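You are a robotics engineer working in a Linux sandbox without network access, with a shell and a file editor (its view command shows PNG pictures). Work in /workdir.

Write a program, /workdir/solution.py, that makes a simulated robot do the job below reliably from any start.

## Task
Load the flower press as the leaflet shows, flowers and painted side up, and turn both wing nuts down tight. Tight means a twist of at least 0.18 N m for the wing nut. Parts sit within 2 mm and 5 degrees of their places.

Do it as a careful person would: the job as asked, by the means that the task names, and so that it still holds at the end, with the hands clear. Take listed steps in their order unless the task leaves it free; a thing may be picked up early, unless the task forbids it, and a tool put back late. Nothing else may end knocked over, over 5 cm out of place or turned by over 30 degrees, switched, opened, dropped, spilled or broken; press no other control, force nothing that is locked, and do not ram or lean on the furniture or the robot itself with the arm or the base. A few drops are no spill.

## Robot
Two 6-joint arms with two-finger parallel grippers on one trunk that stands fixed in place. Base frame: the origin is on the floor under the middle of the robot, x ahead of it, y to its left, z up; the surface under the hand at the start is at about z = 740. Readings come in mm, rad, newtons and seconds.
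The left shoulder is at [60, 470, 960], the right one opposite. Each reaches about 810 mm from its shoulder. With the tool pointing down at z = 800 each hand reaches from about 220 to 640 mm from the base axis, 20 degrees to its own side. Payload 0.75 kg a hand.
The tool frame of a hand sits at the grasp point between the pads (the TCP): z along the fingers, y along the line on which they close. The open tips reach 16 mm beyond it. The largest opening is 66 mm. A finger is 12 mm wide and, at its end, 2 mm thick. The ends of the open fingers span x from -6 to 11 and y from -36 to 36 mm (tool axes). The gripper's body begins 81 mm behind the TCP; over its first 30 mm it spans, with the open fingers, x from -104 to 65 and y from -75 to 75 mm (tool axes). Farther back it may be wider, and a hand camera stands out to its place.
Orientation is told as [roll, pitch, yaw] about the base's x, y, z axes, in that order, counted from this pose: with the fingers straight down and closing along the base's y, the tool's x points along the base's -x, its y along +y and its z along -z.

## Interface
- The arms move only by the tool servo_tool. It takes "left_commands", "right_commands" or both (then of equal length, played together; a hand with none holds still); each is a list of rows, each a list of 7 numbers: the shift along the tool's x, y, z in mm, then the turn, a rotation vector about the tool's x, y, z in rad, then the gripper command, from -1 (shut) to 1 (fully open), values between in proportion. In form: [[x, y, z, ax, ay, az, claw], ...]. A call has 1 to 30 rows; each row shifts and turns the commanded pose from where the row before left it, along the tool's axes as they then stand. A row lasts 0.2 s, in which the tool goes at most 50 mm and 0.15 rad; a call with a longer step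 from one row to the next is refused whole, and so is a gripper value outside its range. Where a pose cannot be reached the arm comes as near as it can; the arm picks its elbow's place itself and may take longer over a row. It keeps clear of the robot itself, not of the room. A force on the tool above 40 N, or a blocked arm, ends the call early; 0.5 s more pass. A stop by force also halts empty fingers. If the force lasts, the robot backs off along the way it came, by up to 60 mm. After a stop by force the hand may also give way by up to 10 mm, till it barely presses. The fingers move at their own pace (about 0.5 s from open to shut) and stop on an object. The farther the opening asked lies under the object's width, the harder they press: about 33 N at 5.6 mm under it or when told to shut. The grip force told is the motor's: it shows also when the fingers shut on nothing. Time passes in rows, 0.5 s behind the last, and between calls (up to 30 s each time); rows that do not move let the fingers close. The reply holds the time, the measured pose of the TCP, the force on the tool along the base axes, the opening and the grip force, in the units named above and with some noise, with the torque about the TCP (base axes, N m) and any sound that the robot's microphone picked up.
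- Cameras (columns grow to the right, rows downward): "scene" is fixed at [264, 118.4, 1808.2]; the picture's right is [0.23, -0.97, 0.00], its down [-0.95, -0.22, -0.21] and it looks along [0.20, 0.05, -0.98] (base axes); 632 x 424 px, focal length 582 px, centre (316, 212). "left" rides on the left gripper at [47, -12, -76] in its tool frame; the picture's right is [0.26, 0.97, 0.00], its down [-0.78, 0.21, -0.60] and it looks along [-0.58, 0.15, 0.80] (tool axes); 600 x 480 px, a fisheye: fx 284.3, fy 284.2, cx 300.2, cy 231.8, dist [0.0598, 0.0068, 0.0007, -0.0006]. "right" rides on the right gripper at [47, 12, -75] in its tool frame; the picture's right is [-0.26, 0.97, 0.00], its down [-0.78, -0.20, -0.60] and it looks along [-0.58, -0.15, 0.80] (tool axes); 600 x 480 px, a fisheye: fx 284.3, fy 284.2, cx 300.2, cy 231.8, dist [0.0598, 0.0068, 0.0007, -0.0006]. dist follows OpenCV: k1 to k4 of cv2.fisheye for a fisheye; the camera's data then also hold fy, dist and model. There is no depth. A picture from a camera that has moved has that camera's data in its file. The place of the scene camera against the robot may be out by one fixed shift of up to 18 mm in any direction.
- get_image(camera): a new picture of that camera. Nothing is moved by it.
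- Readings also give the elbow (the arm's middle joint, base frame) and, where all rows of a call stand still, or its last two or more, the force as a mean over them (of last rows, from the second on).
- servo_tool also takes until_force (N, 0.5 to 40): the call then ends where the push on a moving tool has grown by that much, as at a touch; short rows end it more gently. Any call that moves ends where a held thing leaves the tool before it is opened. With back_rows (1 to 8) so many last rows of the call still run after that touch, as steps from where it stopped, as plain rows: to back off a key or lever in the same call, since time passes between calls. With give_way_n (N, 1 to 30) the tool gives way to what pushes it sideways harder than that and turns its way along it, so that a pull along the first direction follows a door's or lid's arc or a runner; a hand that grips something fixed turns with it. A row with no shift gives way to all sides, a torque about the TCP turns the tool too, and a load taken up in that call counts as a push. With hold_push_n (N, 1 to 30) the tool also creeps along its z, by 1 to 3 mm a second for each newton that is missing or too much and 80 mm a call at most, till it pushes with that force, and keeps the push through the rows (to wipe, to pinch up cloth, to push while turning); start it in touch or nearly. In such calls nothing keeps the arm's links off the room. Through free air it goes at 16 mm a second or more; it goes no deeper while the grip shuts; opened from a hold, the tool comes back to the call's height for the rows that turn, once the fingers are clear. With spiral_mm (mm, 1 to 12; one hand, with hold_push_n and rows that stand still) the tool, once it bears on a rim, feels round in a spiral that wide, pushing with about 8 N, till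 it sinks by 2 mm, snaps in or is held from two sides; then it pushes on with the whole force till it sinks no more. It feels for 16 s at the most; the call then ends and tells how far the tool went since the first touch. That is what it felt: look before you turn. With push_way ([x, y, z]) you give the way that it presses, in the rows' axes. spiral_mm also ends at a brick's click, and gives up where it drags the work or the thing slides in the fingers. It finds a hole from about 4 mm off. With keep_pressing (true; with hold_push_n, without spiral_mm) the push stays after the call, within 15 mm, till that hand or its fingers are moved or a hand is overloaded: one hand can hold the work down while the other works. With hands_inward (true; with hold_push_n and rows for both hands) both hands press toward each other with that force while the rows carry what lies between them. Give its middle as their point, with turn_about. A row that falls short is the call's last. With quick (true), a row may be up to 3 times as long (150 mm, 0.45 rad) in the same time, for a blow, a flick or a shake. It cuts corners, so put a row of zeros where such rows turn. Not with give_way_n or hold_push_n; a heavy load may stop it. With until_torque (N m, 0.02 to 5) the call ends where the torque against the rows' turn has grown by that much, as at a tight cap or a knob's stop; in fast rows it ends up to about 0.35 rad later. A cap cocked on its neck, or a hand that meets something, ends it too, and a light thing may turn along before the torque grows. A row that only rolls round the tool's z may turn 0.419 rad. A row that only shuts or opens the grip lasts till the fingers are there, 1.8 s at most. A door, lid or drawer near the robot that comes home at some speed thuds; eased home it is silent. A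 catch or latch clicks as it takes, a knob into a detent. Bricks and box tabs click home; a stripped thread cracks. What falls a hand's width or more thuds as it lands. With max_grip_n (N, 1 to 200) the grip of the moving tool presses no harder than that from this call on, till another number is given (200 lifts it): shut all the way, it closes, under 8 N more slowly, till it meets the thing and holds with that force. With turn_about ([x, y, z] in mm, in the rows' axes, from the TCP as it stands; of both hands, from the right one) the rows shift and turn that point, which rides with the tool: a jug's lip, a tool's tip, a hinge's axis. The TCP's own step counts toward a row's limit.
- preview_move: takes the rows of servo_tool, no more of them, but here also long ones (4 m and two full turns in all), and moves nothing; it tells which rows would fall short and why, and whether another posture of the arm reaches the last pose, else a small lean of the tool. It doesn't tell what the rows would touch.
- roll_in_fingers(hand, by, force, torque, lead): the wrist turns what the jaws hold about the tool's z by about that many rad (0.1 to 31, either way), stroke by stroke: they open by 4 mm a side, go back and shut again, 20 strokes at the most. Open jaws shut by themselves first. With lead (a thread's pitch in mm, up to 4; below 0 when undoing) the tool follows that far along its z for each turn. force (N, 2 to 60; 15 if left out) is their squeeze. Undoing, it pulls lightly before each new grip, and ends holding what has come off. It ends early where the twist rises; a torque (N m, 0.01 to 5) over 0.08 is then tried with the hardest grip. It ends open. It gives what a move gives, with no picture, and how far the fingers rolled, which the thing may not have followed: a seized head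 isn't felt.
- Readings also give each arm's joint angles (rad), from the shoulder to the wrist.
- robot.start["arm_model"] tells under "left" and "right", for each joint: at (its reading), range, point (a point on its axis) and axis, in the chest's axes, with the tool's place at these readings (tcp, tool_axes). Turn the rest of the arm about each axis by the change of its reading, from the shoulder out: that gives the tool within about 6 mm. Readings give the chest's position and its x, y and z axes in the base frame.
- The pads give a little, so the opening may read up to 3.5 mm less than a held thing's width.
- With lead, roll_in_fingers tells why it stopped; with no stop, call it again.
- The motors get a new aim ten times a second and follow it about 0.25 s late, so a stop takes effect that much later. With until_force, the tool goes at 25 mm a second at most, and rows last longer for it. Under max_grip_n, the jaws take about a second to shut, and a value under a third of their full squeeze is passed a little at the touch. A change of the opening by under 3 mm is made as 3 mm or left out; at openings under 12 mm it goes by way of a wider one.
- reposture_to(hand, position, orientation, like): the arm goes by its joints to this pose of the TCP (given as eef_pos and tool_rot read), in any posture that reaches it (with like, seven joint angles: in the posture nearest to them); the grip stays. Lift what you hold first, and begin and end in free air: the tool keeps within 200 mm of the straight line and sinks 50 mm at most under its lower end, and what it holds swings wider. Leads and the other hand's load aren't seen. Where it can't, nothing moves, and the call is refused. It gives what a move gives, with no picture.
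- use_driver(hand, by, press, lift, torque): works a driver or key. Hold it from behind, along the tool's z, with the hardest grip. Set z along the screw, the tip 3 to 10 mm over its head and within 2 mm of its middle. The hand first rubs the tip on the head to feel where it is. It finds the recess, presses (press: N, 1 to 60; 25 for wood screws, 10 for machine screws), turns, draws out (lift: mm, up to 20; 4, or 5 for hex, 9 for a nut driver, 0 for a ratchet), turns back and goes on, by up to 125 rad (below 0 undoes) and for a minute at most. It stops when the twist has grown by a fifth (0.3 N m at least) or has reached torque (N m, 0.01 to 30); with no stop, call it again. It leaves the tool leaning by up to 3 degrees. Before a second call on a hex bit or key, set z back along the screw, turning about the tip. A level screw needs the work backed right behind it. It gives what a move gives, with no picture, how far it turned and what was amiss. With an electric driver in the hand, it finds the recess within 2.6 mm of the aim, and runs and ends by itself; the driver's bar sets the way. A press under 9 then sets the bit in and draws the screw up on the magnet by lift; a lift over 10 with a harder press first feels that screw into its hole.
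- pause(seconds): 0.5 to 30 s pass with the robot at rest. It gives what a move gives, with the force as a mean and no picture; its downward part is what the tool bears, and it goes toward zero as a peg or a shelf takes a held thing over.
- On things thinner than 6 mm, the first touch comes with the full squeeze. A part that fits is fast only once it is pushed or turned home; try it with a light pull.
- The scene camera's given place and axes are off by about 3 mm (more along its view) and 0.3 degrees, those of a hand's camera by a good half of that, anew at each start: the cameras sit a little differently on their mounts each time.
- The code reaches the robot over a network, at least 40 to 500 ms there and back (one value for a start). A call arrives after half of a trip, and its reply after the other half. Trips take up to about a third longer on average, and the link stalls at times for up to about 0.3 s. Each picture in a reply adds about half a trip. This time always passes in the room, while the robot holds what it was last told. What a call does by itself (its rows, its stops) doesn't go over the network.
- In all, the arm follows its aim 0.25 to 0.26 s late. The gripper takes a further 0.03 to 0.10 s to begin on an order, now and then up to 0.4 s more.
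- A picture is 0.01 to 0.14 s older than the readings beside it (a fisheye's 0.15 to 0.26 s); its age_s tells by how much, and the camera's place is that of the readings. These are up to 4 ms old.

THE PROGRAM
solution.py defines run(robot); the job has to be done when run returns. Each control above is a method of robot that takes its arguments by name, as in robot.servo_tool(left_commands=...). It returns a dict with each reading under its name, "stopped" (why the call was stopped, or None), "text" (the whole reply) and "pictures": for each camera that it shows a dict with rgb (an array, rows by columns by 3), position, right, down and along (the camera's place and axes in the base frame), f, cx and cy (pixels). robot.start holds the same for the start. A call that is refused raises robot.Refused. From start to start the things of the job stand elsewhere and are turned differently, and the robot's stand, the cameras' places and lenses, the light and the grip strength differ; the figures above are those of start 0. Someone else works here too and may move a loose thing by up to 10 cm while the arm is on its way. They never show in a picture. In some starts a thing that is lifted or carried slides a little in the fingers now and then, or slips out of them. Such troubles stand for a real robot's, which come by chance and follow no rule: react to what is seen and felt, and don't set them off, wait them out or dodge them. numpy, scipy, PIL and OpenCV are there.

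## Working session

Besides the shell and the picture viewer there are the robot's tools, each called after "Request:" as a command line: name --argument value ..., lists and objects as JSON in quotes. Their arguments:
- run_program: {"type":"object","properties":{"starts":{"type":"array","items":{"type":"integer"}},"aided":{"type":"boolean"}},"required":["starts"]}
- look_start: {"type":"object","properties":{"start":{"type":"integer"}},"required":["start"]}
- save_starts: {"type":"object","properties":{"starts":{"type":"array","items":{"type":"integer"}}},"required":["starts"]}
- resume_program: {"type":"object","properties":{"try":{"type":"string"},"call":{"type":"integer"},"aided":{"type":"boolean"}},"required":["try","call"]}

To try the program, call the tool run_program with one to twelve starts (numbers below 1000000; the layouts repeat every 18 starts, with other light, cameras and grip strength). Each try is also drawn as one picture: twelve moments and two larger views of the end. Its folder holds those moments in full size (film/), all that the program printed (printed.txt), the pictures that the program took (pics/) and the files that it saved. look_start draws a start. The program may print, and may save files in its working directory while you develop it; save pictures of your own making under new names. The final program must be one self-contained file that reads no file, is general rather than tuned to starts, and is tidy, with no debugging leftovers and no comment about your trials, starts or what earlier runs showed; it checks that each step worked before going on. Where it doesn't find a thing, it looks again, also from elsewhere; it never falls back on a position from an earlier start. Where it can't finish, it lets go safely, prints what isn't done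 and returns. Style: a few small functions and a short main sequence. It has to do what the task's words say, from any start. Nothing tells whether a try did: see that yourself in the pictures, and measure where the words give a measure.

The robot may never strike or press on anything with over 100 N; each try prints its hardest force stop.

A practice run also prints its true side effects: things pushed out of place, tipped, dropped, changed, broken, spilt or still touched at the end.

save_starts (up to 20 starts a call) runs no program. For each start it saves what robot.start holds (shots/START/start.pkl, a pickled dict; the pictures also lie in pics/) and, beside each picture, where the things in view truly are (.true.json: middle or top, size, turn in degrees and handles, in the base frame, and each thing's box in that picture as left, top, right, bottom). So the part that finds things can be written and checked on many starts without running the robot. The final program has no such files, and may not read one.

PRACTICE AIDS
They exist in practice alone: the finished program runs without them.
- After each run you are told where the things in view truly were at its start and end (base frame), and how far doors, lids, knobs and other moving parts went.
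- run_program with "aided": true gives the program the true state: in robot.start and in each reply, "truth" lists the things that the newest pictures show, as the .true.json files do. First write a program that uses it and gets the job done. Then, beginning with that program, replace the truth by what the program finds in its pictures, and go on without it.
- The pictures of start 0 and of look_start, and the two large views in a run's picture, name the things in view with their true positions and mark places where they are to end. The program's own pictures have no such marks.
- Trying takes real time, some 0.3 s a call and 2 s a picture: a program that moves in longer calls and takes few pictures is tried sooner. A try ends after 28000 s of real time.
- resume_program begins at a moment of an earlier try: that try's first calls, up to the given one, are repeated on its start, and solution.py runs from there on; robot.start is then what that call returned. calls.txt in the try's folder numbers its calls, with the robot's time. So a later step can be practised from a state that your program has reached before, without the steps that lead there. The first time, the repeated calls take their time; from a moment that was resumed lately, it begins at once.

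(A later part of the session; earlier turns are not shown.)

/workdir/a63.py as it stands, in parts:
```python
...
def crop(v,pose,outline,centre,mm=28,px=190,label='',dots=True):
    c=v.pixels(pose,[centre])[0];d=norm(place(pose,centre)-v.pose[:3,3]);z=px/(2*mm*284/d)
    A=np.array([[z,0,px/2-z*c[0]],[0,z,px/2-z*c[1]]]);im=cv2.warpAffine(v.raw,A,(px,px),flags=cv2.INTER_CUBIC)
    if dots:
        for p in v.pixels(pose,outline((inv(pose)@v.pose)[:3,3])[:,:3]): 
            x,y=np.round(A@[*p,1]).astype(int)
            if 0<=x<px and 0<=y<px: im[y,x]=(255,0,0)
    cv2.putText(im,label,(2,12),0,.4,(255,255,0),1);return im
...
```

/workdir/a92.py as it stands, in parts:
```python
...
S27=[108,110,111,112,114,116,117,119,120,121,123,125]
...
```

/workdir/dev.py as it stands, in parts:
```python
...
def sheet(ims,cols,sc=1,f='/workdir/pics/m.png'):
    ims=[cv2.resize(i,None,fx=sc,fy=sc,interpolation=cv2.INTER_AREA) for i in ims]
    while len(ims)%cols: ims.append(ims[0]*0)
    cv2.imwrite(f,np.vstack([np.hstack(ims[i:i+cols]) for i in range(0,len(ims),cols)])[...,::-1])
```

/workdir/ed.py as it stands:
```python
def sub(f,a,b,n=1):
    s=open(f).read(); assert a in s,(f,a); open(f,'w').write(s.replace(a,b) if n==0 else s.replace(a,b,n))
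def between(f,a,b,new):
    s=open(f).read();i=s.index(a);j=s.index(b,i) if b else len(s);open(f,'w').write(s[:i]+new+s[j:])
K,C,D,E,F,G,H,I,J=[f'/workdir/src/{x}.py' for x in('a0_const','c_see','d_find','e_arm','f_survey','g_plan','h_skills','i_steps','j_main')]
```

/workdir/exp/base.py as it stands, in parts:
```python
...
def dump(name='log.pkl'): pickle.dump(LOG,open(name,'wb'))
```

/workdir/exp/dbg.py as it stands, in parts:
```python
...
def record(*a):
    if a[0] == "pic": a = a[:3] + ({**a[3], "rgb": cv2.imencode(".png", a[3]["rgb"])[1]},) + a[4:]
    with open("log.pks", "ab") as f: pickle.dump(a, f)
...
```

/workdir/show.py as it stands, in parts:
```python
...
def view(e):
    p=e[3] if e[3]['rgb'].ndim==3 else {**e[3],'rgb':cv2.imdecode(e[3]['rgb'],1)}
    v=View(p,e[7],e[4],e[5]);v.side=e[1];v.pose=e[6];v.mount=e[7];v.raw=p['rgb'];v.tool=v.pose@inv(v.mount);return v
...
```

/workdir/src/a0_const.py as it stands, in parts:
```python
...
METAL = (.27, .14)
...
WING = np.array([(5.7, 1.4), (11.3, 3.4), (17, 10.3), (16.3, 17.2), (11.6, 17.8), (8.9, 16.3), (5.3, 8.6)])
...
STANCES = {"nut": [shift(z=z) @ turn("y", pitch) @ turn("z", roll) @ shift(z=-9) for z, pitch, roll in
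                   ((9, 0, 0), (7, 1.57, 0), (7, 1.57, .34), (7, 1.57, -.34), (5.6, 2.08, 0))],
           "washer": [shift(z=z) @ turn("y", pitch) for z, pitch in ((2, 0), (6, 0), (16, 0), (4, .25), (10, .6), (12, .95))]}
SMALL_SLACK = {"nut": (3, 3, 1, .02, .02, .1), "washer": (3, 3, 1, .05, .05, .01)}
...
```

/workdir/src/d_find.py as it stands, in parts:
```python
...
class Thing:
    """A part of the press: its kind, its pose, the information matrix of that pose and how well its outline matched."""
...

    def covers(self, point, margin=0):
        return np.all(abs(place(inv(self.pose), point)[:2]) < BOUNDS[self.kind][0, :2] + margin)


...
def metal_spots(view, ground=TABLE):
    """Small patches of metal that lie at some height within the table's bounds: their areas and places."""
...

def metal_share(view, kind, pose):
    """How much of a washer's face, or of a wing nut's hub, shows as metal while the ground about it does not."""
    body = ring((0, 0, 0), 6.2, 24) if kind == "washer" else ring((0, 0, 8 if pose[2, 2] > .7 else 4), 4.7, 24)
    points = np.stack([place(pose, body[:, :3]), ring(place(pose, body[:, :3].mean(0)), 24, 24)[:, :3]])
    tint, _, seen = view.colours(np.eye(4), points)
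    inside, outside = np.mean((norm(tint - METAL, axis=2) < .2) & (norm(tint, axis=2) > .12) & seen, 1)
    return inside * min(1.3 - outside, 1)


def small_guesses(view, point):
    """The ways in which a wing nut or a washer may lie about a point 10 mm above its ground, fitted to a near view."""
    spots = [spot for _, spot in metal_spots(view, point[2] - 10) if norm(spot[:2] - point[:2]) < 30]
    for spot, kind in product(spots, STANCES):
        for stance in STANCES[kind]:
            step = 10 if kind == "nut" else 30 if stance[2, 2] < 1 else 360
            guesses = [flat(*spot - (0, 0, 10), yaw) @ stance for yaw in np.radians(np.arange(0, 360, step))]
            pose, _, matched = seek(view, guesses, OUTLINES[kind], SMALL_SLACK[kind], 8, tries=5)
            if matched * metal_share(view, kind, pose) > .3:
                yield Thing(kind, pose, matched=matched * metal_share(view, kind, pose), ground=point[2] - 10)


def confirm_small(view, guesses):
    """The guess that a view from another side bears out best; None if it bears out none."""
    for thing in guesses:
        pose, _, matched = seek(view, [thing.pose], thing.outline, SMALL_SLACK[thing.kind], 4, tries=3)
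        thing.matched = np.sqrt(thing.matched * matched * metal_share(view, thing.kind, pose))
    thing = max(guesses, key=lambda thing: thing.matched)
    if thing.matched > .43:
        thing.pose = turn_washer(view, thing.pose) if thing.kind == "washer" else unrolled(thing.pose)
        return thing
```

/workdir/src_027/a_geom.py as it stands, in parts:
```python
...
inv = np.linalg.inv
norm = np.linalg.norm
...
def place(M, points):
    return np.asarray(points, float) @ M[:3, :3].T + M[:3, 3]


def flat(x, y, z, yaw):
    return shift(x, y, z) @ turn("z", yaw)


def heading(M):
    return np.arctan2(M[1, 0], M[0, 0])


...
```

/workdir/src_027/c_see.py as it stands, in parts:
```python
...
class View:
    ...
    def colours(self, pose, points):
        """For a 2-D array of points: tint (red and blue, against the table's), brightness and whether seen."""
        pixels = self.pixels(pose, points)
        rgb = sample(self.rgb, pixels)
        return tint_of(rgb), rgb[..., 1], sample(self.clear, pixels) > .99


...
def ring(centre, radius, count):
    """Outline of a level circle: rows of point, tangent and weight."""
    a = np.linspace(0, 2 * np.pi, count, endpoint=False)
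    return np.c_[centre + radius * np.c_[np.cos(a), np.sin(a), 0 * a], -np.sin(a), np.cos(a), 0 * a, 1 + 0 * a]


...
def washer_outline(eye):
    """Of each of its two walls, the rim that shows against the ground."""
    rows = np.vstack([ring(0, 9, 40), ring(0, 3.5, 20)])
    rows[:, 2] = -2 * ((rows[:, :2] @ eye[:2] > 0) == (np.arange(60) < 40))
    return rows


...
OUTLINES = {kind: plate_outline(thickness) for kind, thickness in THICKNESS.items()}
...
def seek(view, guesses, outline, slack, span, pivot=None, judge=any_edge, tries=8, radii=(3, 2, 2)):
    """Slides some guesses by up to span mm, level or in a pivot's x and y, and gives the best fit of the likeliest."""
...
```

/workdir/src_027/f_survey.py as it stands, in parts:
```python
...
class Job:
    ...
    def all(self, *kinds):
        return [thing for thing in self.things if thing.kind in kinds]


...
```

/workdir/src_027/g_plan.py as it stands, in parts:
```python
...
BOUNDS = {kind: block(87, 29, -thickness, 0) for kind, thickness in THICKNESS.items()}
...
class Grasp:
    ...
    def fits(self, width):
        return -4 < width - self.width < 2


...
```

```bash
cd /workdir && cat a92.py; echo ------; cat a99.py; echo ------; cat a101.py; echo -----; cat a104.py; echo ----; cat a97.py; cat show.py; cat a22.py
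```

```text
from a63 import *
S27=[108,110,111,112,114,116,117,119,120,121,123,125]
def bolt_fits(run,starts,step):
    for s in starts:
        last=None;n='';cur='';T=None
        for e in entries(run,s):
            if e[0]=='truth': T=e[1]
            if e[0]=='pic': last=e
            if e[0]=='note':
                n=e[1]
                if n.startswith('STEP'): cur=n
            if e[0]=='fit' and n.startswith('bolts') and cur.split()[1]==step:
                yield s,cur,last,e,n,T; n=''
if __name__=='__main__':
    ims=[];D=[]
    for s,cur,e,f,n,T in bolt_fits('027',S27,sys.argv[1]):
        b=int(cur.split()[2]);v=view(e)
        D.append((s,b,e,f[2],T))
        ims.append(crop(v,f[2],bolts_outline(37,[b]),(b,0,44),16,230,f'{s} {n[6:20]}'))
    pickle.dump(D,open(f'bolts_{sys.argv[1]}.pkl','wb'))
    print(len(ims));sheet(ims[:30],6,1)
------
from a92 import *
ims=[];M=[]
for s in S27:
    last=None;n=''
    for e in entries('027',s):
        if e[0]=='truth': T=e[1];call=e[2]
        if e[0]=='pic': last=e
        if e[0]=='note': n=e[1]
        if e[0]=='fit' and n.startswith('press'):
            m=float(n.split()[-1]);M.append(m)
            if m<.56:
                print(s,call,n,[(t['centre'],t['yaw']) for t in T if 'base' in t['name']],e[2][:2,3].round(),np.degrees(heading(e[2])).round())
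                im=draw(view(last),[('',e[2],press_outline(e[1]))],1)[:400];cv2.putText(im,f'{s} {call} {m}',(3,16),0,.6,(255,255,0),2);ims.append(im)
            n=''
print(len(M),np.percentile(M,[1,5,20,50]));sheet(ims[:12],4,.6)
------
from a92 import *
D=pickle.load(open('onbolt.pkl','rb'));ims=[]
def wings(eye):
    rows=nut_outline(eye);return rows[abs(rows[:,1])>9.5]
for s,call,b,e,P,N,off in D:
    v=view(e)
    p0,_,m0=seek(v,[P@turn('z',y) for y in (0,-.02,.02)],press_outline(37),(5,5,.2,.003,.003,.05),14,radii=(5,3,2,2))
    seat=p0@shift(b,0,39)
    w,_,mw=seek(v,[seat],lambda eye:washer_outline(eye)[:40],(1,1,.5,.003,.003,.01),7)
    n,_,mn=seek(v,[seat@shift(z=z)@turn('z',yaw) for yaw in np.arange(0,np.pi,.1) for z in (0,3,6)],nut_outline,(1,1,1,.01,.01,.1),5)
    mg=fit(v,n,wings,[1e-3]*6,(2,))[2]
    print(s,call,b,'d',int(norm(seat[:3,3]-v.pose[:3,3])),'press %.2f'%m0,'washer %.2f'%mw,'nut %.2f wings %.2f'%(mn,mg),(inv(seat)@n)[:3,3].round(0),N and N[2],off)
    if N and mn<.5 or not N and mn>.3: ims.append(crop(v,n,nut_outline,(0,0,9),28,200,f'{s} {call} {mn:.2f} {mg:.2f}'))
sheet(ims[:28],7,1)
-----
from a92 import *
D=pickle.load(open('pairs.pkl','rb'));R=sorted(pickle.load(open('pairs_res0.pkl','rb'))+pickle.load(open('pairs_res1.pkl','rb')),key=lambda r:r[0])
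ims=[];good=[];false=[]
for i,G in R:
    s,call,p,t,e,e2=D[i];G=sorted(G,key=lambda g:-g[3])
    cz=lambda g: place(g[1],(0,0,9 if g[0]=='nut' else -1))[2]
    txt=[f'{g[0][0]} z{cz(g):.0f} a{g[1][2,2]:.1f} {g[2]:.2f}/{g[3]:.2f}' for g in G[:3]]
    if not t: false.append(round(G[0][3],2) if G else 0);continue
    ok=G and G[0][0][0]==('n' if t[0][0]=='wing' else 'w') and abs(cz(G[0])-t[0][1][2])<1.2
    if ok: good.append(G[0][3])
    if not ok or G[0][3]<.5:
        print(i,s,call,t[0],txt)
        if G: ims+=[crop(view(x),G[0][1],OUTLINES[G[0][0]],(0,0,9 if G[0][0]=='nut' else 0),26,170,f'{i}') for x in(e,e2)]
print(len(good),np.percentile(good,[0,10,50]),sorted(false));sheet(ims[:48],8,1)
----
from a92 import *
def around(run,s,text,nth=0,before=10,after=3):
    L=[e for e in entries(run,s) if e[0] in('note','move','truth')]
    i=[k for k,e in enumerate(L) if e[0]=='note' and text in e[1]][nth]
    for e in L[max(i-before,0):i+after]:
        if e[0]=='note': print('  ',e[1][:170].replace('np.float64',''))
        if e[0]=='move': print('   move',e[1],*(forward(e[1],q)[:3,3].round(1) for q in e[2:5]),'q5',np.round([q[5] for q in e[2:5]],2),e[7])
        if e[0]=='truth': print('   pic call',e[2],[(t['name'][:6],t['centre']) for t in e[1] if t['name'][:4] in ('wing','wash') and 'rest' not in t['name'] and t['size'][0]<40][:4])
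if __name__=='__main__':
    a=sys.argv;around(a[1],a[2],a[3],*map(int,a[4:]))
"""show.py RUN START 'note prefix' nth count [crop x0 y0 x1 y1 scale cols]: pictures (with the fits made on them) after the nth such note"""
from dev2 import *
import os
def entries(run,s):
    d=f'/workdir/runs/{run}_start{s}/'
    if os.path.exists(d+'log.pkl'): return pickle.load(open(d+'log.pkl','rb'))
    L=[];f=open(d+'log.pks','rb')
    while 1:
        try: L.append(pickle.load(f))
        except Exception: return L
def shots(L,prefix,nth=0):
    i=[k for k,e in enumerate(L) if e[0]=='note' and e[1].startswith(prefix)][nth] if prefix else 0
    out=[];T=None
    for e in L[i:]:
        if e[0]=='truth': T=e[1:]
        if e[0]=='pic': out.append([e+(T,),[]])
        if e[0]=='fit' and out: out[-1][1].append(e[1:])
    return out
def view(e):
    p=e[3] if e[3]['rgb'].ndim==3 else {**e[3],'rgb':cv2.imdecode(e[3]['rgb'],1)}
    v=View(p,e[7],e[4],e[5]);v.side=e[1];v.pose=e[6];v.mount=e[7];v.raw=p['rgb'];v.tool=v.pose@inv(v.mount);return v
def outline_of(k): return OUTLINES[k] if isinstance(k,str) else press_outline(k)
if __name__=='__main__':
    a=sys.argv;S=shots(entries(a[1],a[2]),a[3],int(a[4]))
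    idx=eval(a[5]);idx=range(idx) if isinstance(idx,int) else idx
    x0,y0,x1,y1,sc,cols=[float(x) for x in a[6:]] or (0,0,600,480,.7,3)
    ims=[]
    for k in idx:
        e,F=S[k];im=draw(view(e),[('',p,outline_of(kk)) for kk,p in F],max(sc,1));z=max(sc,1)
        im=im[int(y0*z):int(y1*z),int(x0*z):int(x1*z)].copy();cv2.putText(im,str(k),(3,16),0,.6,(255,255,0),2);ims.append(im)
    sheet(ims,int(cols),min(sc,1))
from dev import *
def pics2(run,s):
    for e in pickle.load(open(f'/workdir/runs/{run}_start{s}/log.pkl','rb')):
        if e[0]=='pic':
            v=View(e[3],e[1],e[4],e[5]);v.pose=e[6];v.mount=e[7];v.raw=e[3]['rgb'];yield v
if __name__=='__main__':
    V=list(pics2('010',0));print(len(V))
    spot=flat(255.54,8.74,751.07,-1.5626)
    sheet([draw(v,[('',spot,base_outline)]) for v in V[32:44]],4,.7)
```

```bash
cd /workdir && ls runs | tail -30; cat runs/027_start119/notes.txt | cut -c1-200 | tail -150
```

```text
018_start8
019_start8
020_start8
021_start8
022_start8
023_start8
024_start8
025_start8
026_start0
026_start1
026_start10
026_start14
026_start2
026_start4
026_start5
026_start6
026_start7
026_start9
027_start108
027_start110
027_start111
027_start112
027_start114
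027_start116
027_start117
027_start119
027_start120
027_start121
027_start123
027_start125
press [-0.38 -0.24  0.86  0.58  1.17 10.06] 0.75
press [ 1.33  0.89  0.48 -0.4  -1.07 -5.5 ] 0.88
bolts [-0.2  -0.96  0.   -0.04 -0.03  0.06]
refit washer [ 1.21 -0.43 -0.83 -6.81 -0.52 -8.77] 0.53
refit washer [ 2.05  0.82 -1.34 -7.34  1.01 -9.46] 0.35
TROUBLE the washer is not where it was
small [ 355.95 -165.93  740.1 ] ('nut', np.float64(0.61), array([ 355.47, -165.38,  740.03]), np.float64(1.0))
small [ 279.92 -224.95  739.99] ('nut', np.float64(0.64), array([ 280.55, -225.16,  740.  ]), np.float64(1.0))
small [417.51 234.41 750.34] ('washer', np.float64(0.7), array([414.79, 235.44, 755.81]), np.float64(1.0))
groups {} [('base', 0.81, 271.0, 0.0, 754.0), ('nut', 0.61, 355.0, -165.0, 740.0), ('nut', 0.64, 281.0, -225.0, 740.0), ('washer', 0.7, 415.0, 235.0, 756.0)]
STEP add_washer 70 t 1307.6 call 627
press [-0.57 -0.52 -0.96 -0.46  1.28  8.33] 0.75
seated [-5.43  1.03  0.12] 0.18 0.21
plan ('left', 'washer', array([415., 235., 756.]), 0.0, np.float64(2.6), array([266.,  69., 798.]))
press [ 0.27  0.74  1.    0.47  0.18 -7.67] 0.79
press [-0.56  0.38  0.65  0.77  3.71 -1.72] 0.72
bolts [ 0.63 -0.82 -0.   -0.08  0.06  0.11]
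refit washer [-0.84 -0.54 -0.07  1.11 -4.47 -0.02] 0.84
refit washer [ 0.01  0.09 -0.07  1.49 -3.6   0.05] 0.79
at grasp [-0.54 -0.5   0.15 -0.42 -1.37  0.05]
in hand washer [ -0.14  -0.49  -0.01  -1.58 -16.11  -0.02] 0.74 16.8 [ 2.92  0.01 10.84]
in hand washer [-0.18  0.13  0.01 -3.52 -2.69 -0.05] 0.65 16.8 [ 2.74  0.14 10.86]
lined up 0 [0.15 0.03] [5.12]
in hand washer [-0.34  0.23 -0.07  0.3  82.84 -0.4 ] 0.59 16.8 [ 2.38  0.38 10.77]
SUNK washer [4.34] 0.015 [-2.2, 3.7, -1.0]
press [ 1.7   0.64  0.83  0.38  1.65 12.56] 0.62
seated [ 0.89 -0.78 -0.15] 0.83 1.0
STEP start_nut -70 t 1366.3 call 659
plan ('right', 'nut', array([ 355., -165.,  740.]), 0, np.float64(0.0), array([276., -68., 802.]))
plan ('right', 'nut', array([ 355., -165.,  740.]), 0, np.float64(0.0), array([276., -68., 802.]))
press [ 0.36 -0.09 -0.33 -0.09  1.19  0.23] 0.69
press [-0.19 -0.56  0.08  0.47  0.76 -3.29] 0.75
bolts [-0.69  1.04 -0.01  0.04  0.03  0.06]
refit nut [ 0.36  0.3  -0.04 -2.9  -5.64  5.27] 0.7
refit nut [ 0.34  0.   -0.05  0.26 -3.06  0.75] 0.75
at grasp [-0.35  0.45 -0.32 -3.06 -1.26 -3.19]
in hand nut [ 0.4   0.7  -0.06  4.02 -9.29 -0.01] 0.79 32.6 [ 0.67  0.13 23.24]
in hand nut [ 0.15 -0.05 -0.31 -2.42 -3.51 -0.05] 0.79 32.6 [ 0.78  0.11 22.92]
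lined up 3 [ 0.15 -0.07] [5.01]
in hand nut [ 0.18  0.12 -0.25 -0.94 -6.89 -0.05] 0.75 32.6 [ 0.88  0.24 22.66]
SUNK nut [-1.04] 0.015 [4.7, 9.4, 7.3]
in hand nut [-0.04 -0.03 -0.04 -5.72 10.13 -0.04] 0.76 32.6 [ 0.96  0.28 22.64]
SUNK nut [-0.9] 0.026 [-3.1, -5.6, 7.3]
in hand nut [ -1.43  -0.13   0.1  -13.01  78.92   0.2 ] 0.46 32.5 [ 0.45  0.3  22.82]
SUNK nut [3.48] 0.036 [-4.4, -7.3, 4.8]
   started t 1451.1 lag [22.  1.] q5 2.5 Tz 0.04 w 32.5 21.6  
in hand nut [ -1.13  -0.04  -0.03 -14.57 -81.07   1.62] 0.56 32.5 [-1.63  0.43 22.58]
press [  2.79  -4.53  -0.06   0.56   0.24 -91.69] 0.64
FOOT [-73.32  -0.51  43.57] [([281.0, 3.0, 771.0], -90.0), ([280.0, -67.0, 809.0], -166.0)]
press [-2.09 -1.1  -0.1   0.03 -0.37  4.09] 0.76
nut [ 0.3 -0.3  0.3] in tool [-2.2  3.6 73.6] 1.81 0.8 [([282.0, 3.0, 771.0], -90.0), ([281.0, -67.0, 807.0], -166.0)]
STEP start_nut 70 t 1456.9 call 701
plan ('right', 'nut', array([ 281., -225.,  740.]), 0, np.float64(0.6), array([276.,  72., 802.]))
plan ('right', 'nut', array([ 281., -225.,  740.]), 0, np.float64(0.6), array([276.,  72., 802.]))
press [-0.05  0.02 -0.41 -0.19  0.17 -2.24] 0.76
press [-0.35  0.52 -0.6  -1.06  0.2   5.5 ] 0.76
bolts [ 3.87  1.52 -0.    0.05  0.11 -0.07]
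refit nut [ 0.37  0.58 -0.06 -0.09 -2.26 15.7 ] 0.73
refit nut [ 0.04 -0.09 -0.05  1.12 -2.1  -2.57] 0.71
at grasp [-0.29  0.03  1.    1.51  1.42  4.05]
in hand nut [  0.14   0.25  -0.07   7.84 -11.64   0.07] 0.76 32.6 [ 0.28  0.16 21.9 ]
in hand nut [  0.1   -0.11  -0.12  -0.98 -10.28  -0.08] 0.72 32.6 [ 0.26  0.07 21.75]
lined up 0 [-0.13 -0.25] [3.08]
in hand nut [ -0.04   0.25  -0.11   0.14 -15.98  -0.08] 0.69 32.6 [ 0.05  0.32 21.61]
SUNK nut [-1.32] 0.015 [10.5, 22.9, 7.0]
in hand nut [ 0.14 -0.11 -0.22 -6.19 -9.41 -0.32] 0.77 32.6 [ 0.09  0.27 21.36]
SUNK nut [-1.46] 0.026 [-6.2, -11.6, 5.2]
in hand nut [ -0.65   0.23  -0.05  -4.69 -18.26  -0.26] 0.43 32.5 [-0.75  0.55 21.26]
SUNK nut [1.86] 0.036 [4.3, 14.3, 9.0]
   started t 1540.8 lag [27. 16.] q5 2.48 Tz 0.0 w 32.5 22.2  
in hand nut [ -1.08  -0.12  -0.06  -6.94 -19.47  -0.39] 0.48 32.5 [-1.2   0.23 21.25]
press [-3.82 -1.51 -0.63 -0.09 -0.91 -0.21] 0.63
FOOT [70.72 -1.23 47.  ] [([282.0, 3.0, 771.0], -90.0), ([282.0, 75.0, 811.0], 20.0), ([281.0, -67.0, 807.0], -166.0)]
press [ 0.59 -0.3  -0.28  0.34  0.26 -0.29] 0.67
nut [-5.  -4.2  0.3] in tool [-5.1 -1.9 83.3] 3.1 0.29 [([282.0, 3.0, 771.0], -90.0), ([281.0, -67.0, 807.0], -166.0)]
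TROUBLE the wing nut is not on its bolt
groups {} [('base', 0.79, 274.0, 2.0, 754.0)]
STEP tighten -70 t 1604.1 call 774
press [ 0.11 -0.67  0.61 -0.01  0.01 -1.2 ] 0.73
press [ 1.   -0.87 -0.7   0.42  0.09 -3.96] 0.61
nut [-0.3  0.5  0.1] in tool [-1.2 -1.1 46.2] 1.81 0.75 [([282.0, 3.0, 771.0], -90.0), ([281.0, -67.0, 807.0], -166.0)]
press [-0.45  0.82 -1.59 -0.21 -0.34 -5.9 ] 0.55
nut [-0.   0.4  0.4] in tool [-1.6  1.1 19.6] -1.96 0.61 [([282.0, 3.0, 771.0], -91.0), ([281.0, -67.0, 807.0], -22.0)]
press [-0.34  1.31 -1.55  0.21 -0.41 10.12] 0.62
nut [-0.   0.4  0.3] in tool [-1.2  0.9 19.8] -1.94 0.62 [([281.0, 3.0, 771.0], -91.0), ([280.0, -67.0, 806.0], 159.0)]
press [  0.07  -0.83  -1.32   0.11  -0.78 -12.5 ] 0.56
nut [0.  0.4 0.5] in tool [ 0.4  0.1 19. ] -1.9 0.58 [([281.0, 3.0, 771.0], -91.0), ([280.0, -67.0, 806.0], -18.0)]
press [-0.1   0.17 -1.57  0.11 -1.05 -2.36] 0.55
nut [0.1 0.4 0.4] in tool [-1.2  0.1 19.7] -1.86 0.52 [([281.0, 3.0, 771.0], -91.0), ([279.0, -67.0, 805.0], 164.0)]
press [ 0.09 -0.12 -1.15  0.15 -1.29  1.26] 0.57
nut [0.  0.6 0.6] in tool [ 0.6  0.2 19.1] -1.94 0.61 [([281.0, 3.0, 771.0], -91.0), ([279.0, -67.0, 805.0], -21.0)]
press [ 0.13  0.01 -0.98  0.09 -0.59 -0.88] 0.54
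nut [-0.   1.   0.5] in tool [-0.7  0.1 19.2] -1.91 0.58 [([281.0, 3.0, 771.0], -91.0), ([279.0, -67.0, 804.0], 161.0)]
press [-0.03  0.73 -0.65  0.07 -0.25 12.12] 0.57
nut [-0.2  0.6  0.8] in tool [ 0.3  0.2 19.2] -1.92 0.62 [([281.0, 3.0, 771.0], -91.0), ([279.0, -67.0, 804.0], -20.0)]
press [ -0.32  -0.37  -1.31  -0.31  -1.65 -11.81] 0.57
nut [0.2 0.2 0.5] in tool [-0.4 -0.1 20.1] -1.87 0.62 [([281.0, 3.0, 771.0], -91.0), ([279.0, -67.0, 803.0], 164.0)]
press [-4.42  0.55 -0.88  0.1  -0.17  4.02] 0.59
nut [4.3 0.5 0.7] in tool [-0.7  0.3 19.4] -1.93 0.63 [([281.0, 3.0, 771.0], -91.0), ([279.0, -67.0, 803.0], -20.0)]
press [ 4.6   0.22 -1.11  0.   -0.83 -1.65] 0.59
nut [0.  0.5 0.7] in tool [-0.5 -0.2 19.6] -1.86 0.6 [([280.0, 3.0, 771.0], -92.0), ([279.0, -67.0, 802.0], 163.0)]
press [ 0.02 -0.57 -1.05 -0.11 -1.18 -7.84] 0.59
nut [0.2 1.  0.2] in tool [-0.2 -0.2 20.9] -1.85 0.47 [([280.0, 3.0, 771.0], -92.0), ([278.0, -67.0, 802.0], -16.0)]
press [ 0.14  0.54 -1.26 -0.61 -0.96  2.62] 0.63
nut [0.1 0.4 0.1] in tool [ 0.4  0.  21.4] -1.82 0.45 [([280.0, 3.0, 771.0], -92.0), ([278.0, -67.0, 801.0], 165.0)]
stopped right stopped in row 4 (right hand): the held thing left the tool; the commanded pose is now the measured one []
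press [-6.71  0.69 -1.06 -0.24 -0.41  8.06] 0.53
nut [ 4.1 -0.3  0.1] in tool [ 2.   2.5 22.5] -2.0 0.35 [([280.0, 3.0, 771.0], -92.0), ([278.0, -67.0, 801.0], -14.0)]
stopped right stopped in row 8 (right hand): the torque grew by the amount asked; the commanded pose is now the measured one []
   roll t 2021.4 lag [23.  0.] q5 0.37 Tz 0.13 w 21.1 4.8 stopped in row 8 (right hand): the torque grew by the amount asked; th 
   roll t 2022.5 lag [ 9. 22.] q5 0.38 Tz 0.44 w 21.1 4.6  
   roll t 2023.6 lag [ 9. 33.] q5 0.4 Tz 0.59 w 21.6 6.3  
stopped right stopped in row 5 (right hand): the held thing left the tool; the commanded pose is now the measured one []
TIGHT after 14
STEP tighten 70 t 2036.0 call 935
press [  4.67  -0.41   0.23   0.6    0.51 -17.07] 0.83
press [-0.12 -0.12  0.11 -0.14  0.43  1.06] 0.76
nut [-1.9 -3.2 -0.2] in tool [-2.  -3.7 46.4] 2.02 0.19 [([279.0, 2.0, 771.0], -92.0), ([276.0, -68.0, 801.0], -86.0)]
TROUBLE the wing nut is not on its bolt
groups {} [('base', 0.78, 272.0, 0.0, 754.0)]
STEP tighten 70 t 2141.9 call 988
press [ 0.4  -0.87  0.14 -0.08  0.96  6.4 ] 0.74
press [ 0.12 -0.93  0.4   0.27 -0.01 -2.6 ] 0.81
nut [-2.2 -1.8 -0.3] in tool [-0.6 -5.1 44. ] 2.04 0.2 [([280.0, 2.0, 771.0], -92.0), ([277.0, -68.0, 801.0], -86.0)]
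TROUBLE the wing nut is not on its bolt
groups {} [('base', 0.79, 273.0, 0.0, 754.0)]
STEP tighten 70 t 2266.4 call 1042
press [ 0.22 -0.71 -0.16 -0.35  0.33 -0.76] 0.77
press [-0.8   1.18  1.1   0.18 -0.11 -4.64] 0.83
nut [2.8 0.3 0.1] in tool [ 0.8  3.5 44.9] 2.56 0.23 [([278.0, 1.0, 771.0], -92.0), ([276.0, -69.0, 801.0], -86.0)]
TROUBLE the wing nut is not on its bolt
groups {} [('base', 0.76, 271.0, -0.0, 754.0)]
STEP tighten 70 t 2380.2 call 1091
press [-0.16 -0.84  0.2   0.03 -0.19 -1.68] 0.8
press [ 0.15 -0.08  0.61  0.19 -0.4   1.35] 0.83
nut [-2.2 -2.2 -0.2] in tool [-1.4 -1.2 44. ] 2.05 0.18 [([278.0, 1.0, 771.0], -92.0), ([276.0, -69.0, 801.0], -86.0)]
TROUBLE the wing nut is not on its bolt
groups {} [('base', 0.79, 272.0, -1.0, 754.0)]
STEP tighten 70 t 2494.7 call 1140
press [ 0.95 -0.68 -0.05 -0.33  0.25 -1.46] 0.87
press [-0.16 -0.1   0.86  0.41  0.3   0.35] 0.82
nut [-1.5 -1.6 -0.1] in tool [ 0.2 -2.3 44.1] 2.13 0.22 [([278.0, 1.0, 771.0], -92.0), ([276.0, -69.0, 801.0], -86.0)]
TROUBLE the wing nut is not on its bolt
groups {} [('base', 0.79, 271.0, -0.0, 754.0)]
STEP tighten 70 t 2610.2 call 1190
press [ 0.14 -0.57  0.36  0.08 -0.09  0.11] 0.85
press [ 0.2   0.13  0.29  0.58  0.14 -8.74] 0.84
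nut [-2.1  1.5  0.1] in tool [ 1.4  0.8 46.1] 2.13 0.19 [([278.0, 1.0, 771.0], -93.0), ([274.0, -69.0, 801.0], -86.0)]
TROUBLE the wing nut is not on its bolt
END 2682.4 ['tighten a wing nut']
```

```bash
cd /workdir && cat a103.py && cat a63.py && grep -h -A6 "lined up" runs/027_start*/notes.txt runs/025_start8/notes.txt | grep "SUNK nut" | cut -c1-70 | head -60
```

```text
from a92 import *
import time
D=pickle.load(open('pairs.pkl','rb'));R=[];t0=time.time()
part=int(sys.argv[1])
for i,(s,call,p,t,e,e2) in enumerate(D):
    if i%2!=part: continue
    v,v2=view(e),view(e2)
    G=list(small_guesses(v,p));first=[g.matched for g in G]
    best=confirm_small(v2,G) if G else None
    R.append((i,[(g.kind,g.pose,f,g.matched) for g,f in zip(G,first)]))
pickle.dump(R,open(f'pairs_res{part}.pkl','wb'));print(time.time()-t0)
from show import *
def fits(run,starts,prefix):
    """(start, view, pose, note, truth) of the fits whose note begins so"""
    for s in starts:
        last=None;n=None
        for e in entries(run,s):
            if e[0]=='truth': T=e[1]
            if e[0]=='pic': last=e
            if e[0]=='note': n=e[1]
            if e[0]=='fit' and n.startswith(prefix): yield s,last,e,n,T
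def crop(v,pose,outline,centre,mm=28,px=190,label='',dots=True):
    c=v.pixels(pose,[centre])[0];d=norm(place(pose,centre)-v.pose[:3,3]);z=px/(2*mm*284/d)
    A=np.array([[z,0,px/2-z*c[0]],[0,z,px/2-z*c[1]]]);im=cv2.warpAffine(v.raw,A,(px,px),flags=cv2.INTER_CUBIC)
    if dots:
        for p in v.pixels(pose,outline((inv(pose)@v.pose)[:3,3])[:,:3]): 
            x,y=np.round(A@[*p,1]).astype(int)
            if 0<=x<px and 0<=y<px: im[y,x]=(255,0,0)
    cv2.putText(im,label,(2,12),0,.4,(255,255,0),1);return im
ALL=[0,1,2,4,5,6,7,10,14]
if __name__=='__main__':
    import re
    ims=[]
    for s,e,f,n,T in fits('026',ALL,sys.argv[1]):
        m=float(re.search(r'\] (\d\.\d+)',n).group(1))
        if eval(sys.argv[2]): ims.append(crop(view(e),f[2],OUTLINES[f[1]],(0,0,9 if f[1]=='nut' else 0),28 if f[1]=='nut' else 16,200,f'{s} {m}'))
    print(len(ims));sheet(ims[:42],7,1)
SUNK nut [-0.27] 0.015 [0.7, 1.6, 4.6]
SUNK nut [0.41] 0.026 [0.9, 3.9, 8.8]
SUNK nut [-2.66] 0.015 [0.7, 3.5, 6.5]
SUNK nut [-0.06] 0.015 [-0.5, 0.0, 3.3]
SUNK nut [2.08] 0.026 [-4.3, -10.6, 2.3]
SUNK nut [-2.61] 0.015 [1.6, 8.1, 9.0]
SUNK nut [-1.8] 0.015 [0.1, 2.1, 6.7]
SUNK nut [-1.11] 0.015 [2.4, -5.3, 8.3]
SUNK nut [-0.21] 0.015 [2.3, -5.8, 6.0]
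SUNK nut [-1.12] 0.015 [1.3, -0.8, 2.9]
SUNK nut [2.94] 0.026 [-4.4, -7.2, 1.1]
SUNK nut [-0.88] 0.015 [-0.7, -1.7, 4.9]
SUNK nut [-0.53] 0.026 [0.0, 0.7, 9.0]
SUNK nut [1.36] 0.036 [0.5, 0.6, 9.6]
SUNK nut [-1.08] 0.015 [-3.9, -9.0, 2.6]
SUNK nut [5.86] 0.026 [-1.9, -1.3, 2.5]
SUNK nut [-1.38] 0.015 [-3.5, -10.7, -1.0]
SUNK nut [-1.23] 0.026 [3.1, 5.8, 4.5]
SUNK nut [-1.41] 0.036 [2.3, 7.2, 12.6]
SUNK nut [-8.47] 0.015 [-0.1, -7.5, 15.7]
SUNK nut [-12.24] 0.015 [2.1, -4.5, 16.5]
SUNK nut [-12.26] 0.026 [0.1, -0.8, 1.9]
SUNK nut [-9.26] 0.015 [-2.9, -6.4, 17.5]
SUNK nut [-12.99] 0.026 [-4.8, -11.2, 22.4]
SUNK nut [1.14] 0.015 [2.7, 1.2, 6.6]
SUNK nut [-0.64] 0.015 [0.9, 4.3, 5.2]
SUNK nut [-3.41] 0.015 [1.4, -6.2, 4.9]
SUNK nut [0.99] 0.026 [-8.8, 20.4, 2.6]
SUNK nut [-0.71] 0.015 [-2.2, -1.9, 3.4]
SUNK nut [-0.35] 0.026 [-1.6, -0.4, 11.1]
SUNK nut [10.76] 0.036 [-0.1, 1.3, 1.1]
SUNK nut [-2.74] 0.015 [3.0, 1.9, 6.6]
SUNK nut [-1.6] 0.026 [0.5, -3.8, 5.9]
SUNK nut [-1.04] 0.015 [4.7, 9.4, 7.3]
SUNK nut [-0.9] 0.026 [-3.1, -5.6, 7.3]
SUNK nut [3.48] 0.036 [-4.4, -7.3, 4.8]
SUNK nut [-1.32] 0.015 [10.5, 22.9, 7.0]
SUNK nut [-1.46] 0.026 [-6.2, -11.6, 5.2]
SUNK nut [1.86] 0.036 [4.3, 14.3, 9.0]
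SUNK nut [-0.44] 0.015 [-3.5, -8.0, 0.8]
SUNK nut [-0.37] 0.026 [-0.6, -3.0, 8.5]
SUNK nut [6.2] 0.036 [-5.3, -12.2, 3.7]
SUNK nut [-1.1] 0.015 [3.8, 7.7, 8.3]
SUNK nut [-0.4] 0.015 [-0.9, -2.5, 3.9]
SUNK nut [-0.15] 0.026 [-6.1, -9.3, 6.4]
SUNK nut [0.71] 0.015 [-3.1, -3.1, 1.5]
SUNK nut [2.13] 0.026 [-2.1, -0.6, 6.6]
SUNK nut [-0.89] 0.015 [-5.3, 14.0, 1.9]
SUNK nut [2.43] 0.026 [-4.2, 10.6, 4.6]
SUNK nut [-0.53] 0.015 [0.4, -3.4, 4.5]
SUNK nut [-1.48] 0.015 [-0.6, 1.7, 3.0]
SUNK nut [-1.39] 0.026 [-3.5, 7.2, 6.1]
SUNK nut [-1.7] 0.015 [-0.7, -0.3, 4.1]
SUNK nut [-0.91] 0.026 [0.3, -3.0, 4.5]
SUNK nut [-0.26] 0.036 [3.3, -10.9, 10.5]
SUNK nut [-5.22] 0.015 [-5.4, 17.5, 4.2]
SUNK nut [-4.52] 0.026 [-1.7, 3.8, 10.3]
SUNK nut [-1.95] 0.036 [-5.6, 13.4, 9.2]
SUNK nut [-4.49] 0.015 [1.9, -3.1, 8.1]
SUNK nut [-3.95] 0.026 [-6.0, 11.3, 7.0]
```

```bash
cd /workdir && cat > /tmp/e1.py <<'EOF'
from ed import *
# ---- d_find
sub(D,'''    def covers(self, point, margin=0):
        return np.all(abs(place(inv(self.pose), point)[:2]) < BOUNDS[self.kind][0, :2] + margin)
''','''    def spot(self):
        """The point 10 mm above its ground about which a wing nut or a washer lies."""
        return np.r_[place(self.pose, BOUNDS[self.kind].mean(0))[:2], self.ground + 10]

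    def covers(self, point, margin=0):
        if self.kind in STANCES:
            return norm((point - self.spot())[:2]) < 15
        return np.all(abs(place(inv(self.pose), point)[:2]) < BOUNDS[self.kind][0, :2] + margin)
''')
between(D,'def metal_share(','def confirm_small','''def metal_share(view, kind, pose):
    """How much of a washer, a standing nut's hub or a lying nut's wings shows as metal while the ground about it does not."""
    def share(points):
        tint, _, seen = view.colours(np.eye(4), points[None])
        return np.mean((norm(tint - METAL, axis=2) < .2) & (norm(tint, axis=2) > .12) & seen)

    wings = np.array([(0, side * y, z) for y, z in (WING + WING.mean(0)) / 2 for side in (1, -1)])
    body = ring(0, 6.2, 24) if kind == "washer" else ring((0, 0, 8), 4.7, 24) if pose[2, 2] > .7 else wings
    points = place(pose, body[:, :3])
    return share(points) * min(1.3 - share(ring(points.mean(0), 24, 24)[:, :3]), 1)


def small_guesses(view, spot, kind):
    """The ways in which a wing nut or a washer may lie about a spot 10 mm above its ground, fitted to a near view."""
    for stance in STANCES[kind]:
        step = 10 if kind == "nut" else 30 if stance[2, 2] < 1 else 360
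        guesses = [flat(*spot - (0, 0, 10), yaw) @ stance for yaw in np.radians(np.arange(0, 360, step))]
        pose, _, matched = seek(view, guesses, OUTLINES[kind], SMALL_SLACK[kind], 8, tries=5)
        matched *= metal_share(view, kind, pose)
        if matched > .3:
            yield Thing(kind, pose, matched=matched, ground=spot[2] - 10)


''')
open(D,'a').write('''

def washer_on(view, seat):
    """The pose of a washer that lies flat near a seat, and how well it shows."""
    pose, _, matched = seek(view, [seat], lambda eye: washer_outline(eye)[:40], (1, 1, 1, .003, .003, .01), 6)
    note("seated", (inv(seat) @ pose)[:3, 3], round(matched, 2), round(metal_share(view, "washer", pose), 2))
    record("fit", "washer", pose)
    return pose, matched * metal_share(view, "washer", pose)


def nut_on(view, seat, heights=(0, 3, 6)):
    """The pose of a wing nut that stands at one of some heights above a seat, and how well it shows."""
    guesses = [seat @ flat(0, 0, z, yaw) for z in heights for yaw in np.arange(0, np.pi, .1)]
    pose, _, matched = seek(view, guesses, nut_outline, (1, 1, 1, .01, .01, .1), 5)
    note("nut", (inv(seat) @ pose)[:3, 3].round(1), round(heading(pose), 2), round(matched, 2))
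    record("fit", "nut", pose)
    return pose, matched
''')
EOF
python /tmp/e1.py
cat > a103.py <<'EOF'
from a92 import *
import time
def note(*a): pass
D=pickle.load(open('pairs.pkl','rb'));R=[];t0=time.time()
part=int(sys.argv[1])
for i,(s,call,p,t,e,e2) in enumerate(D):
    if i%2!=part: continue
    v,v2=view(e),view(e2)
    spots=[sp for _,sp in metal_spots(v,p[2]-10) if norm(sp-p)<40]
    G=[g for sp in spots for k in STANCES for g in small_guesses(v,sp,k)];first=[g.matched for g in G]
    best=confirm_small(v2,G) if G else None
    R.append((i,[(g.kind,g.pose,f,g.matched) for g,f in zip(G,first)]))
pickle.dump(R,open(f'pairs_res{part}.pkl','wb'));print(time.time()-t0)
EOF
export OMP_NUM_THREADS=1; (python a103.py 0 & python a103.py 1; wait); python a104.py
```

```text
44.440293312072754
47.205629110336304
1 108 73 ('wash', [343.0, 98.0, 755.0], -95.0) []
8 108 1447 ('wash', [290.0, -66.0, 741.0], -145.0) ['w z749 a0.8 0.36/0.14', 'w z752 a0.6 0.33/0.12', 'n z747 a0.0 0.37/0.00']
11 108 2064 ('wash', [284.0, -39.0, 741.0], 9.0) []
20 110 1132 ('wing', [343.0, -133.0, 749.0], 53.0) ['n z749 a1.0 0.64/0.00', 'w z741 a1.0 0.43/0.00', 'w z745 a1.0 0.45/0.00']
21 110 1238 ('wing', [339.0, -142.0, 749.0], -21.0) ['w z741 a1.0 0.44/0.43']
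23 111 68 ('wing', [321.0, 210.0, 747.0], 139.0) ['n z747 a0.0 0.37/0.49', 'n z747 a0.0 0.39/0.39', 'n z747 a0.0 0.35/0.37']
30 111 883 ('wing', [262.0, -161.0, 746.0], -12.0) ['n z747 a-0.0 0.31/0.00', 'n z746 a-0.5 0.39/0.00']
34 112 83 ('wash', [376.0, 61.0, 755.0], -107.0) ['w z741 a1.0 0.31/0.00', 'w z745 a1.0 0.40/0.00', 'w z755 a1.0 0.44/0.00']
35 112 93 ('wash', [482.0, 45.0, 755.0], -105.0) ['w z741 a1.0 0.59/0.00', 'w z745 a1.0 0.67/0.00', 'w z755 a1.0 0.81/0.00']
45 114 169 ('wash', [457.0, 49.0, 755.0], -85.0) ['w z752 a0.6 0.53/0.07', 'w z741 a1.0 0.42/0.00', 'w z745 a1.0 0.43/0.00']
46 114 173 ('wash', [481.0, 147.0, 755.0], -94.0) ['w z749 a0.8 0.46/0.12', 'w z741 a1.0 0.46/0.00', 'w z745 a1.0 0.51/0.00']
49 114 577 ('wing', [280.0, -180.0, 749.0], 0.0) ['n z749 a1.0 0.63/0.00', 'w z751 a0.6 0.37/0.00']
54 114 1933 ('wing', [307.0, -115.0, 746.0], 100.0) ['n z745 a-0.5 0.64/0.16', 'n z747 a-0.0 0.49/0.13', 'n z747 a-0.0 0.46/0.13']
57 116 75 ('wing', [299.0, 102.0, 747.0], 69.0) ['n z747 a0.0 0.38/0.50', 'n z747 a0.0 0.33/0.41', 'n z747 a0.0 0.30/0.36']
58 116 85 ('wing', [352.0, 212.0, 747.0], 122.0) ['n z747 a0.0 0.39/0.49', 'n z747 a0.0 0.37/0.39', 'n z747 a0.0 0.33/0.39']
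64 116 954 ('wing', [207.0, -62.0, 746.0], -121.0) []
66 117 67 ('wing', [390.0, 131.0, 747.0], -7.0) ['n z747 a0.0 0.38/0.50', 'n z747 a0.0 0.33/0.43', 'n z747 a0.0 0.34/0.41']
68 117 77 ('wash', [349.0, 40.0, 755.0], -62.0) []
73 117 1237 ('wing', [180.0, -134.0, 746.0], -154.0) []
78 119 76 ('wash', [422.0, 236.0, 755.0], -73.0) []
81 119 618 ('wing', [361.0, -165.0, 749.0], 0.0) ['w z751 a0.5 0.34/0.11', 'n z749 a1.0 0.61/0.00']
83 120 75 ('wing', [419.0, 293.0, 747.0], 120.0) ['n z747 a0.0 0.31/0.40', 'w z751 a0.6 0.40/0.27', 'n z749 a1.0 0.36/0.27']
84 120 85 ('wash', [484.0, 97.0, 755.0], -68.0) []
85 120 89 ('wash', [392.0, 67.0, 755.0], -86.0) ['w z741 a1.0 0.45/0.00', 'w z745 a1.0 0.62/0.00', 'w z755 a1.0 0.69/0.00']
87 120 625 ('wing', [282.0, -180.0, 749.0], -2.0) ['n z749 a1.0 0.60/0.00']
88 120 911 ('wing', [253.0, -153.0, 749.0], 91.0) ['n z749 a1.0 0.73/0.00', 'w z741 a1.0 0.40/0.00', 'w z745 a1.0 0.39/0.00']
89 120 980 ('wing', [270.0, -164.0, 747.0], -63.0) []
90 120 984 ('wing', [253.0, -154.0, 749.0], 93.0) ['n z747 a-0.0 0.75/0.80', 'n z747 a-0.0 0.70/0.74', 'n z747 a-0.0 0.52/0.59']
93 120 1339 ('wing', [249.0, -157.0, 749.0], 83.0) ['w z743 a1.0 0.43/0.14', 'w z741 a1.0 0.50/0.14', 'w z745 a1.0 0.50/0.12']
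96 121 68 ('wing', [312.0, 94.0, 747.0], 77.0) ['n z747 a0.0 0.39/0.47', 'n z747 a0.0 0.44/0.37', 'n z747 a0.0 0.37/0.34']
98 121 88 ('wash', [395.0, 105.0, 755.0], -63.0) ['w z741 a1.0 0.37/0.00', 'w z745 a1.0 0.42/0.00', 'w z755 a1.0 0.49/0.00']
104 121 825 ('wash', [528.0, 61.0, 741.0], -103.0) ['w z743 a1.0 0.81/0.81', 'w z741 a1.0 0.74/0.79', 'w z745 a1.0 0.62/0.65']
105 123 67 ('wash', [339.0, 146.0, 755.0], -86.0) []
107 123 75 ('wing', [412.0, 189.0, 747.0], -45.0) ['n z747 a-0.0 0.50/0.38', 'n z747 a-0.0 0.40/0.34', 'n z747 a-0.0 0.38/0.32']
108 123 79 ('wash', [398.0, 80.0, 755.0], -88.0) ['w z752 a0.6 0.58/0.32', 'w z749 a0.8 0.59/0.31', 'w z745 a1.0 0.56/0.29']
118 125 178 ('wing', [298.0, 72.0, 747.0], -44.0) ['n z747 a0.0 0.35/0.00', 'n z747 a0.0 0.40/0.00', 'n z747 a-0.0 0.60/0.00']
80 [0.   0.4  0.62] [0, 0, 0, 0, 0, np.float64(0.0), 0, 0, 0, 0, 0, 0, 0, 0, 0, np.float64(0.16), np.float64(0.17), np.float64(0.21), np.float64(0.23), np.float64(0.34), np.float64(0.4), np.float64(0.41), np.float64(0.46)]
```

```bash
cd /workdir && cat > a107.py <<'EOF'
from a92 import *
def sh(view,points,tol=.2,g=.12):
    tint, _, seen = view.colours(np.eye(4), points[None])
    return np.mean((norm(tint - METAL, axis=2) < tol) & (norm(tint, axis=2) > g) & seen)
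wings = np.array([(0, side * y, z) for y, z in (WING + WING.mean(0)) / 2 for side in (1, -1)])
ims=[];R=[]
import re
for pre in('small','refit nut'):
  for s,e,f,n,T in fits('027',S27,pre):
    if f[1]!='nut' or f[2][2,2]>.7: continue
    c=place(f[2],(0,0,9))
    if not any('nut' in t['name'] and norm(np.array(t['centre'])-c)<12 and t['centre'][2]<748 for t in T): continue
    v=view(e);P=f[2]
    face=1.4*np.sign((inv(P)@v.pose)[0,3])
    w=place(P,wings+(face,0,0));h=place(P,ring((0,0,4),4.7,24)[:,:3])
    tint=v.colours(np.eye(4),w[None])[0][0]
    r=(sh(v,place(P,wings)),sh(v,w),sh(v,h),*np.median(tint,0));R.append(r)
    if len(R)%3==0: ims.append(crop(v,P,nut_outline,(0,0,9),24,150,'%d %.1f %.1f %.1f'%(s,*r[:3]),dots=False))
R=np.array(R);print(len(R));print(np.percentile(R,[0,10,25,50,90],axis=0))
sheet(ims[:32],8,1)
EOF
python a107.py
```

```text
123
[[0.5  0.5  0.17 0.16 0.06]
 [0.79 0.79 0.68 0.21 0.07]
 [1.   1.   1.   0.23 0.09]
 [1.   1.   1.   0.25 0.11]
 [1.   1.   1.   0.28 0.17]]
```

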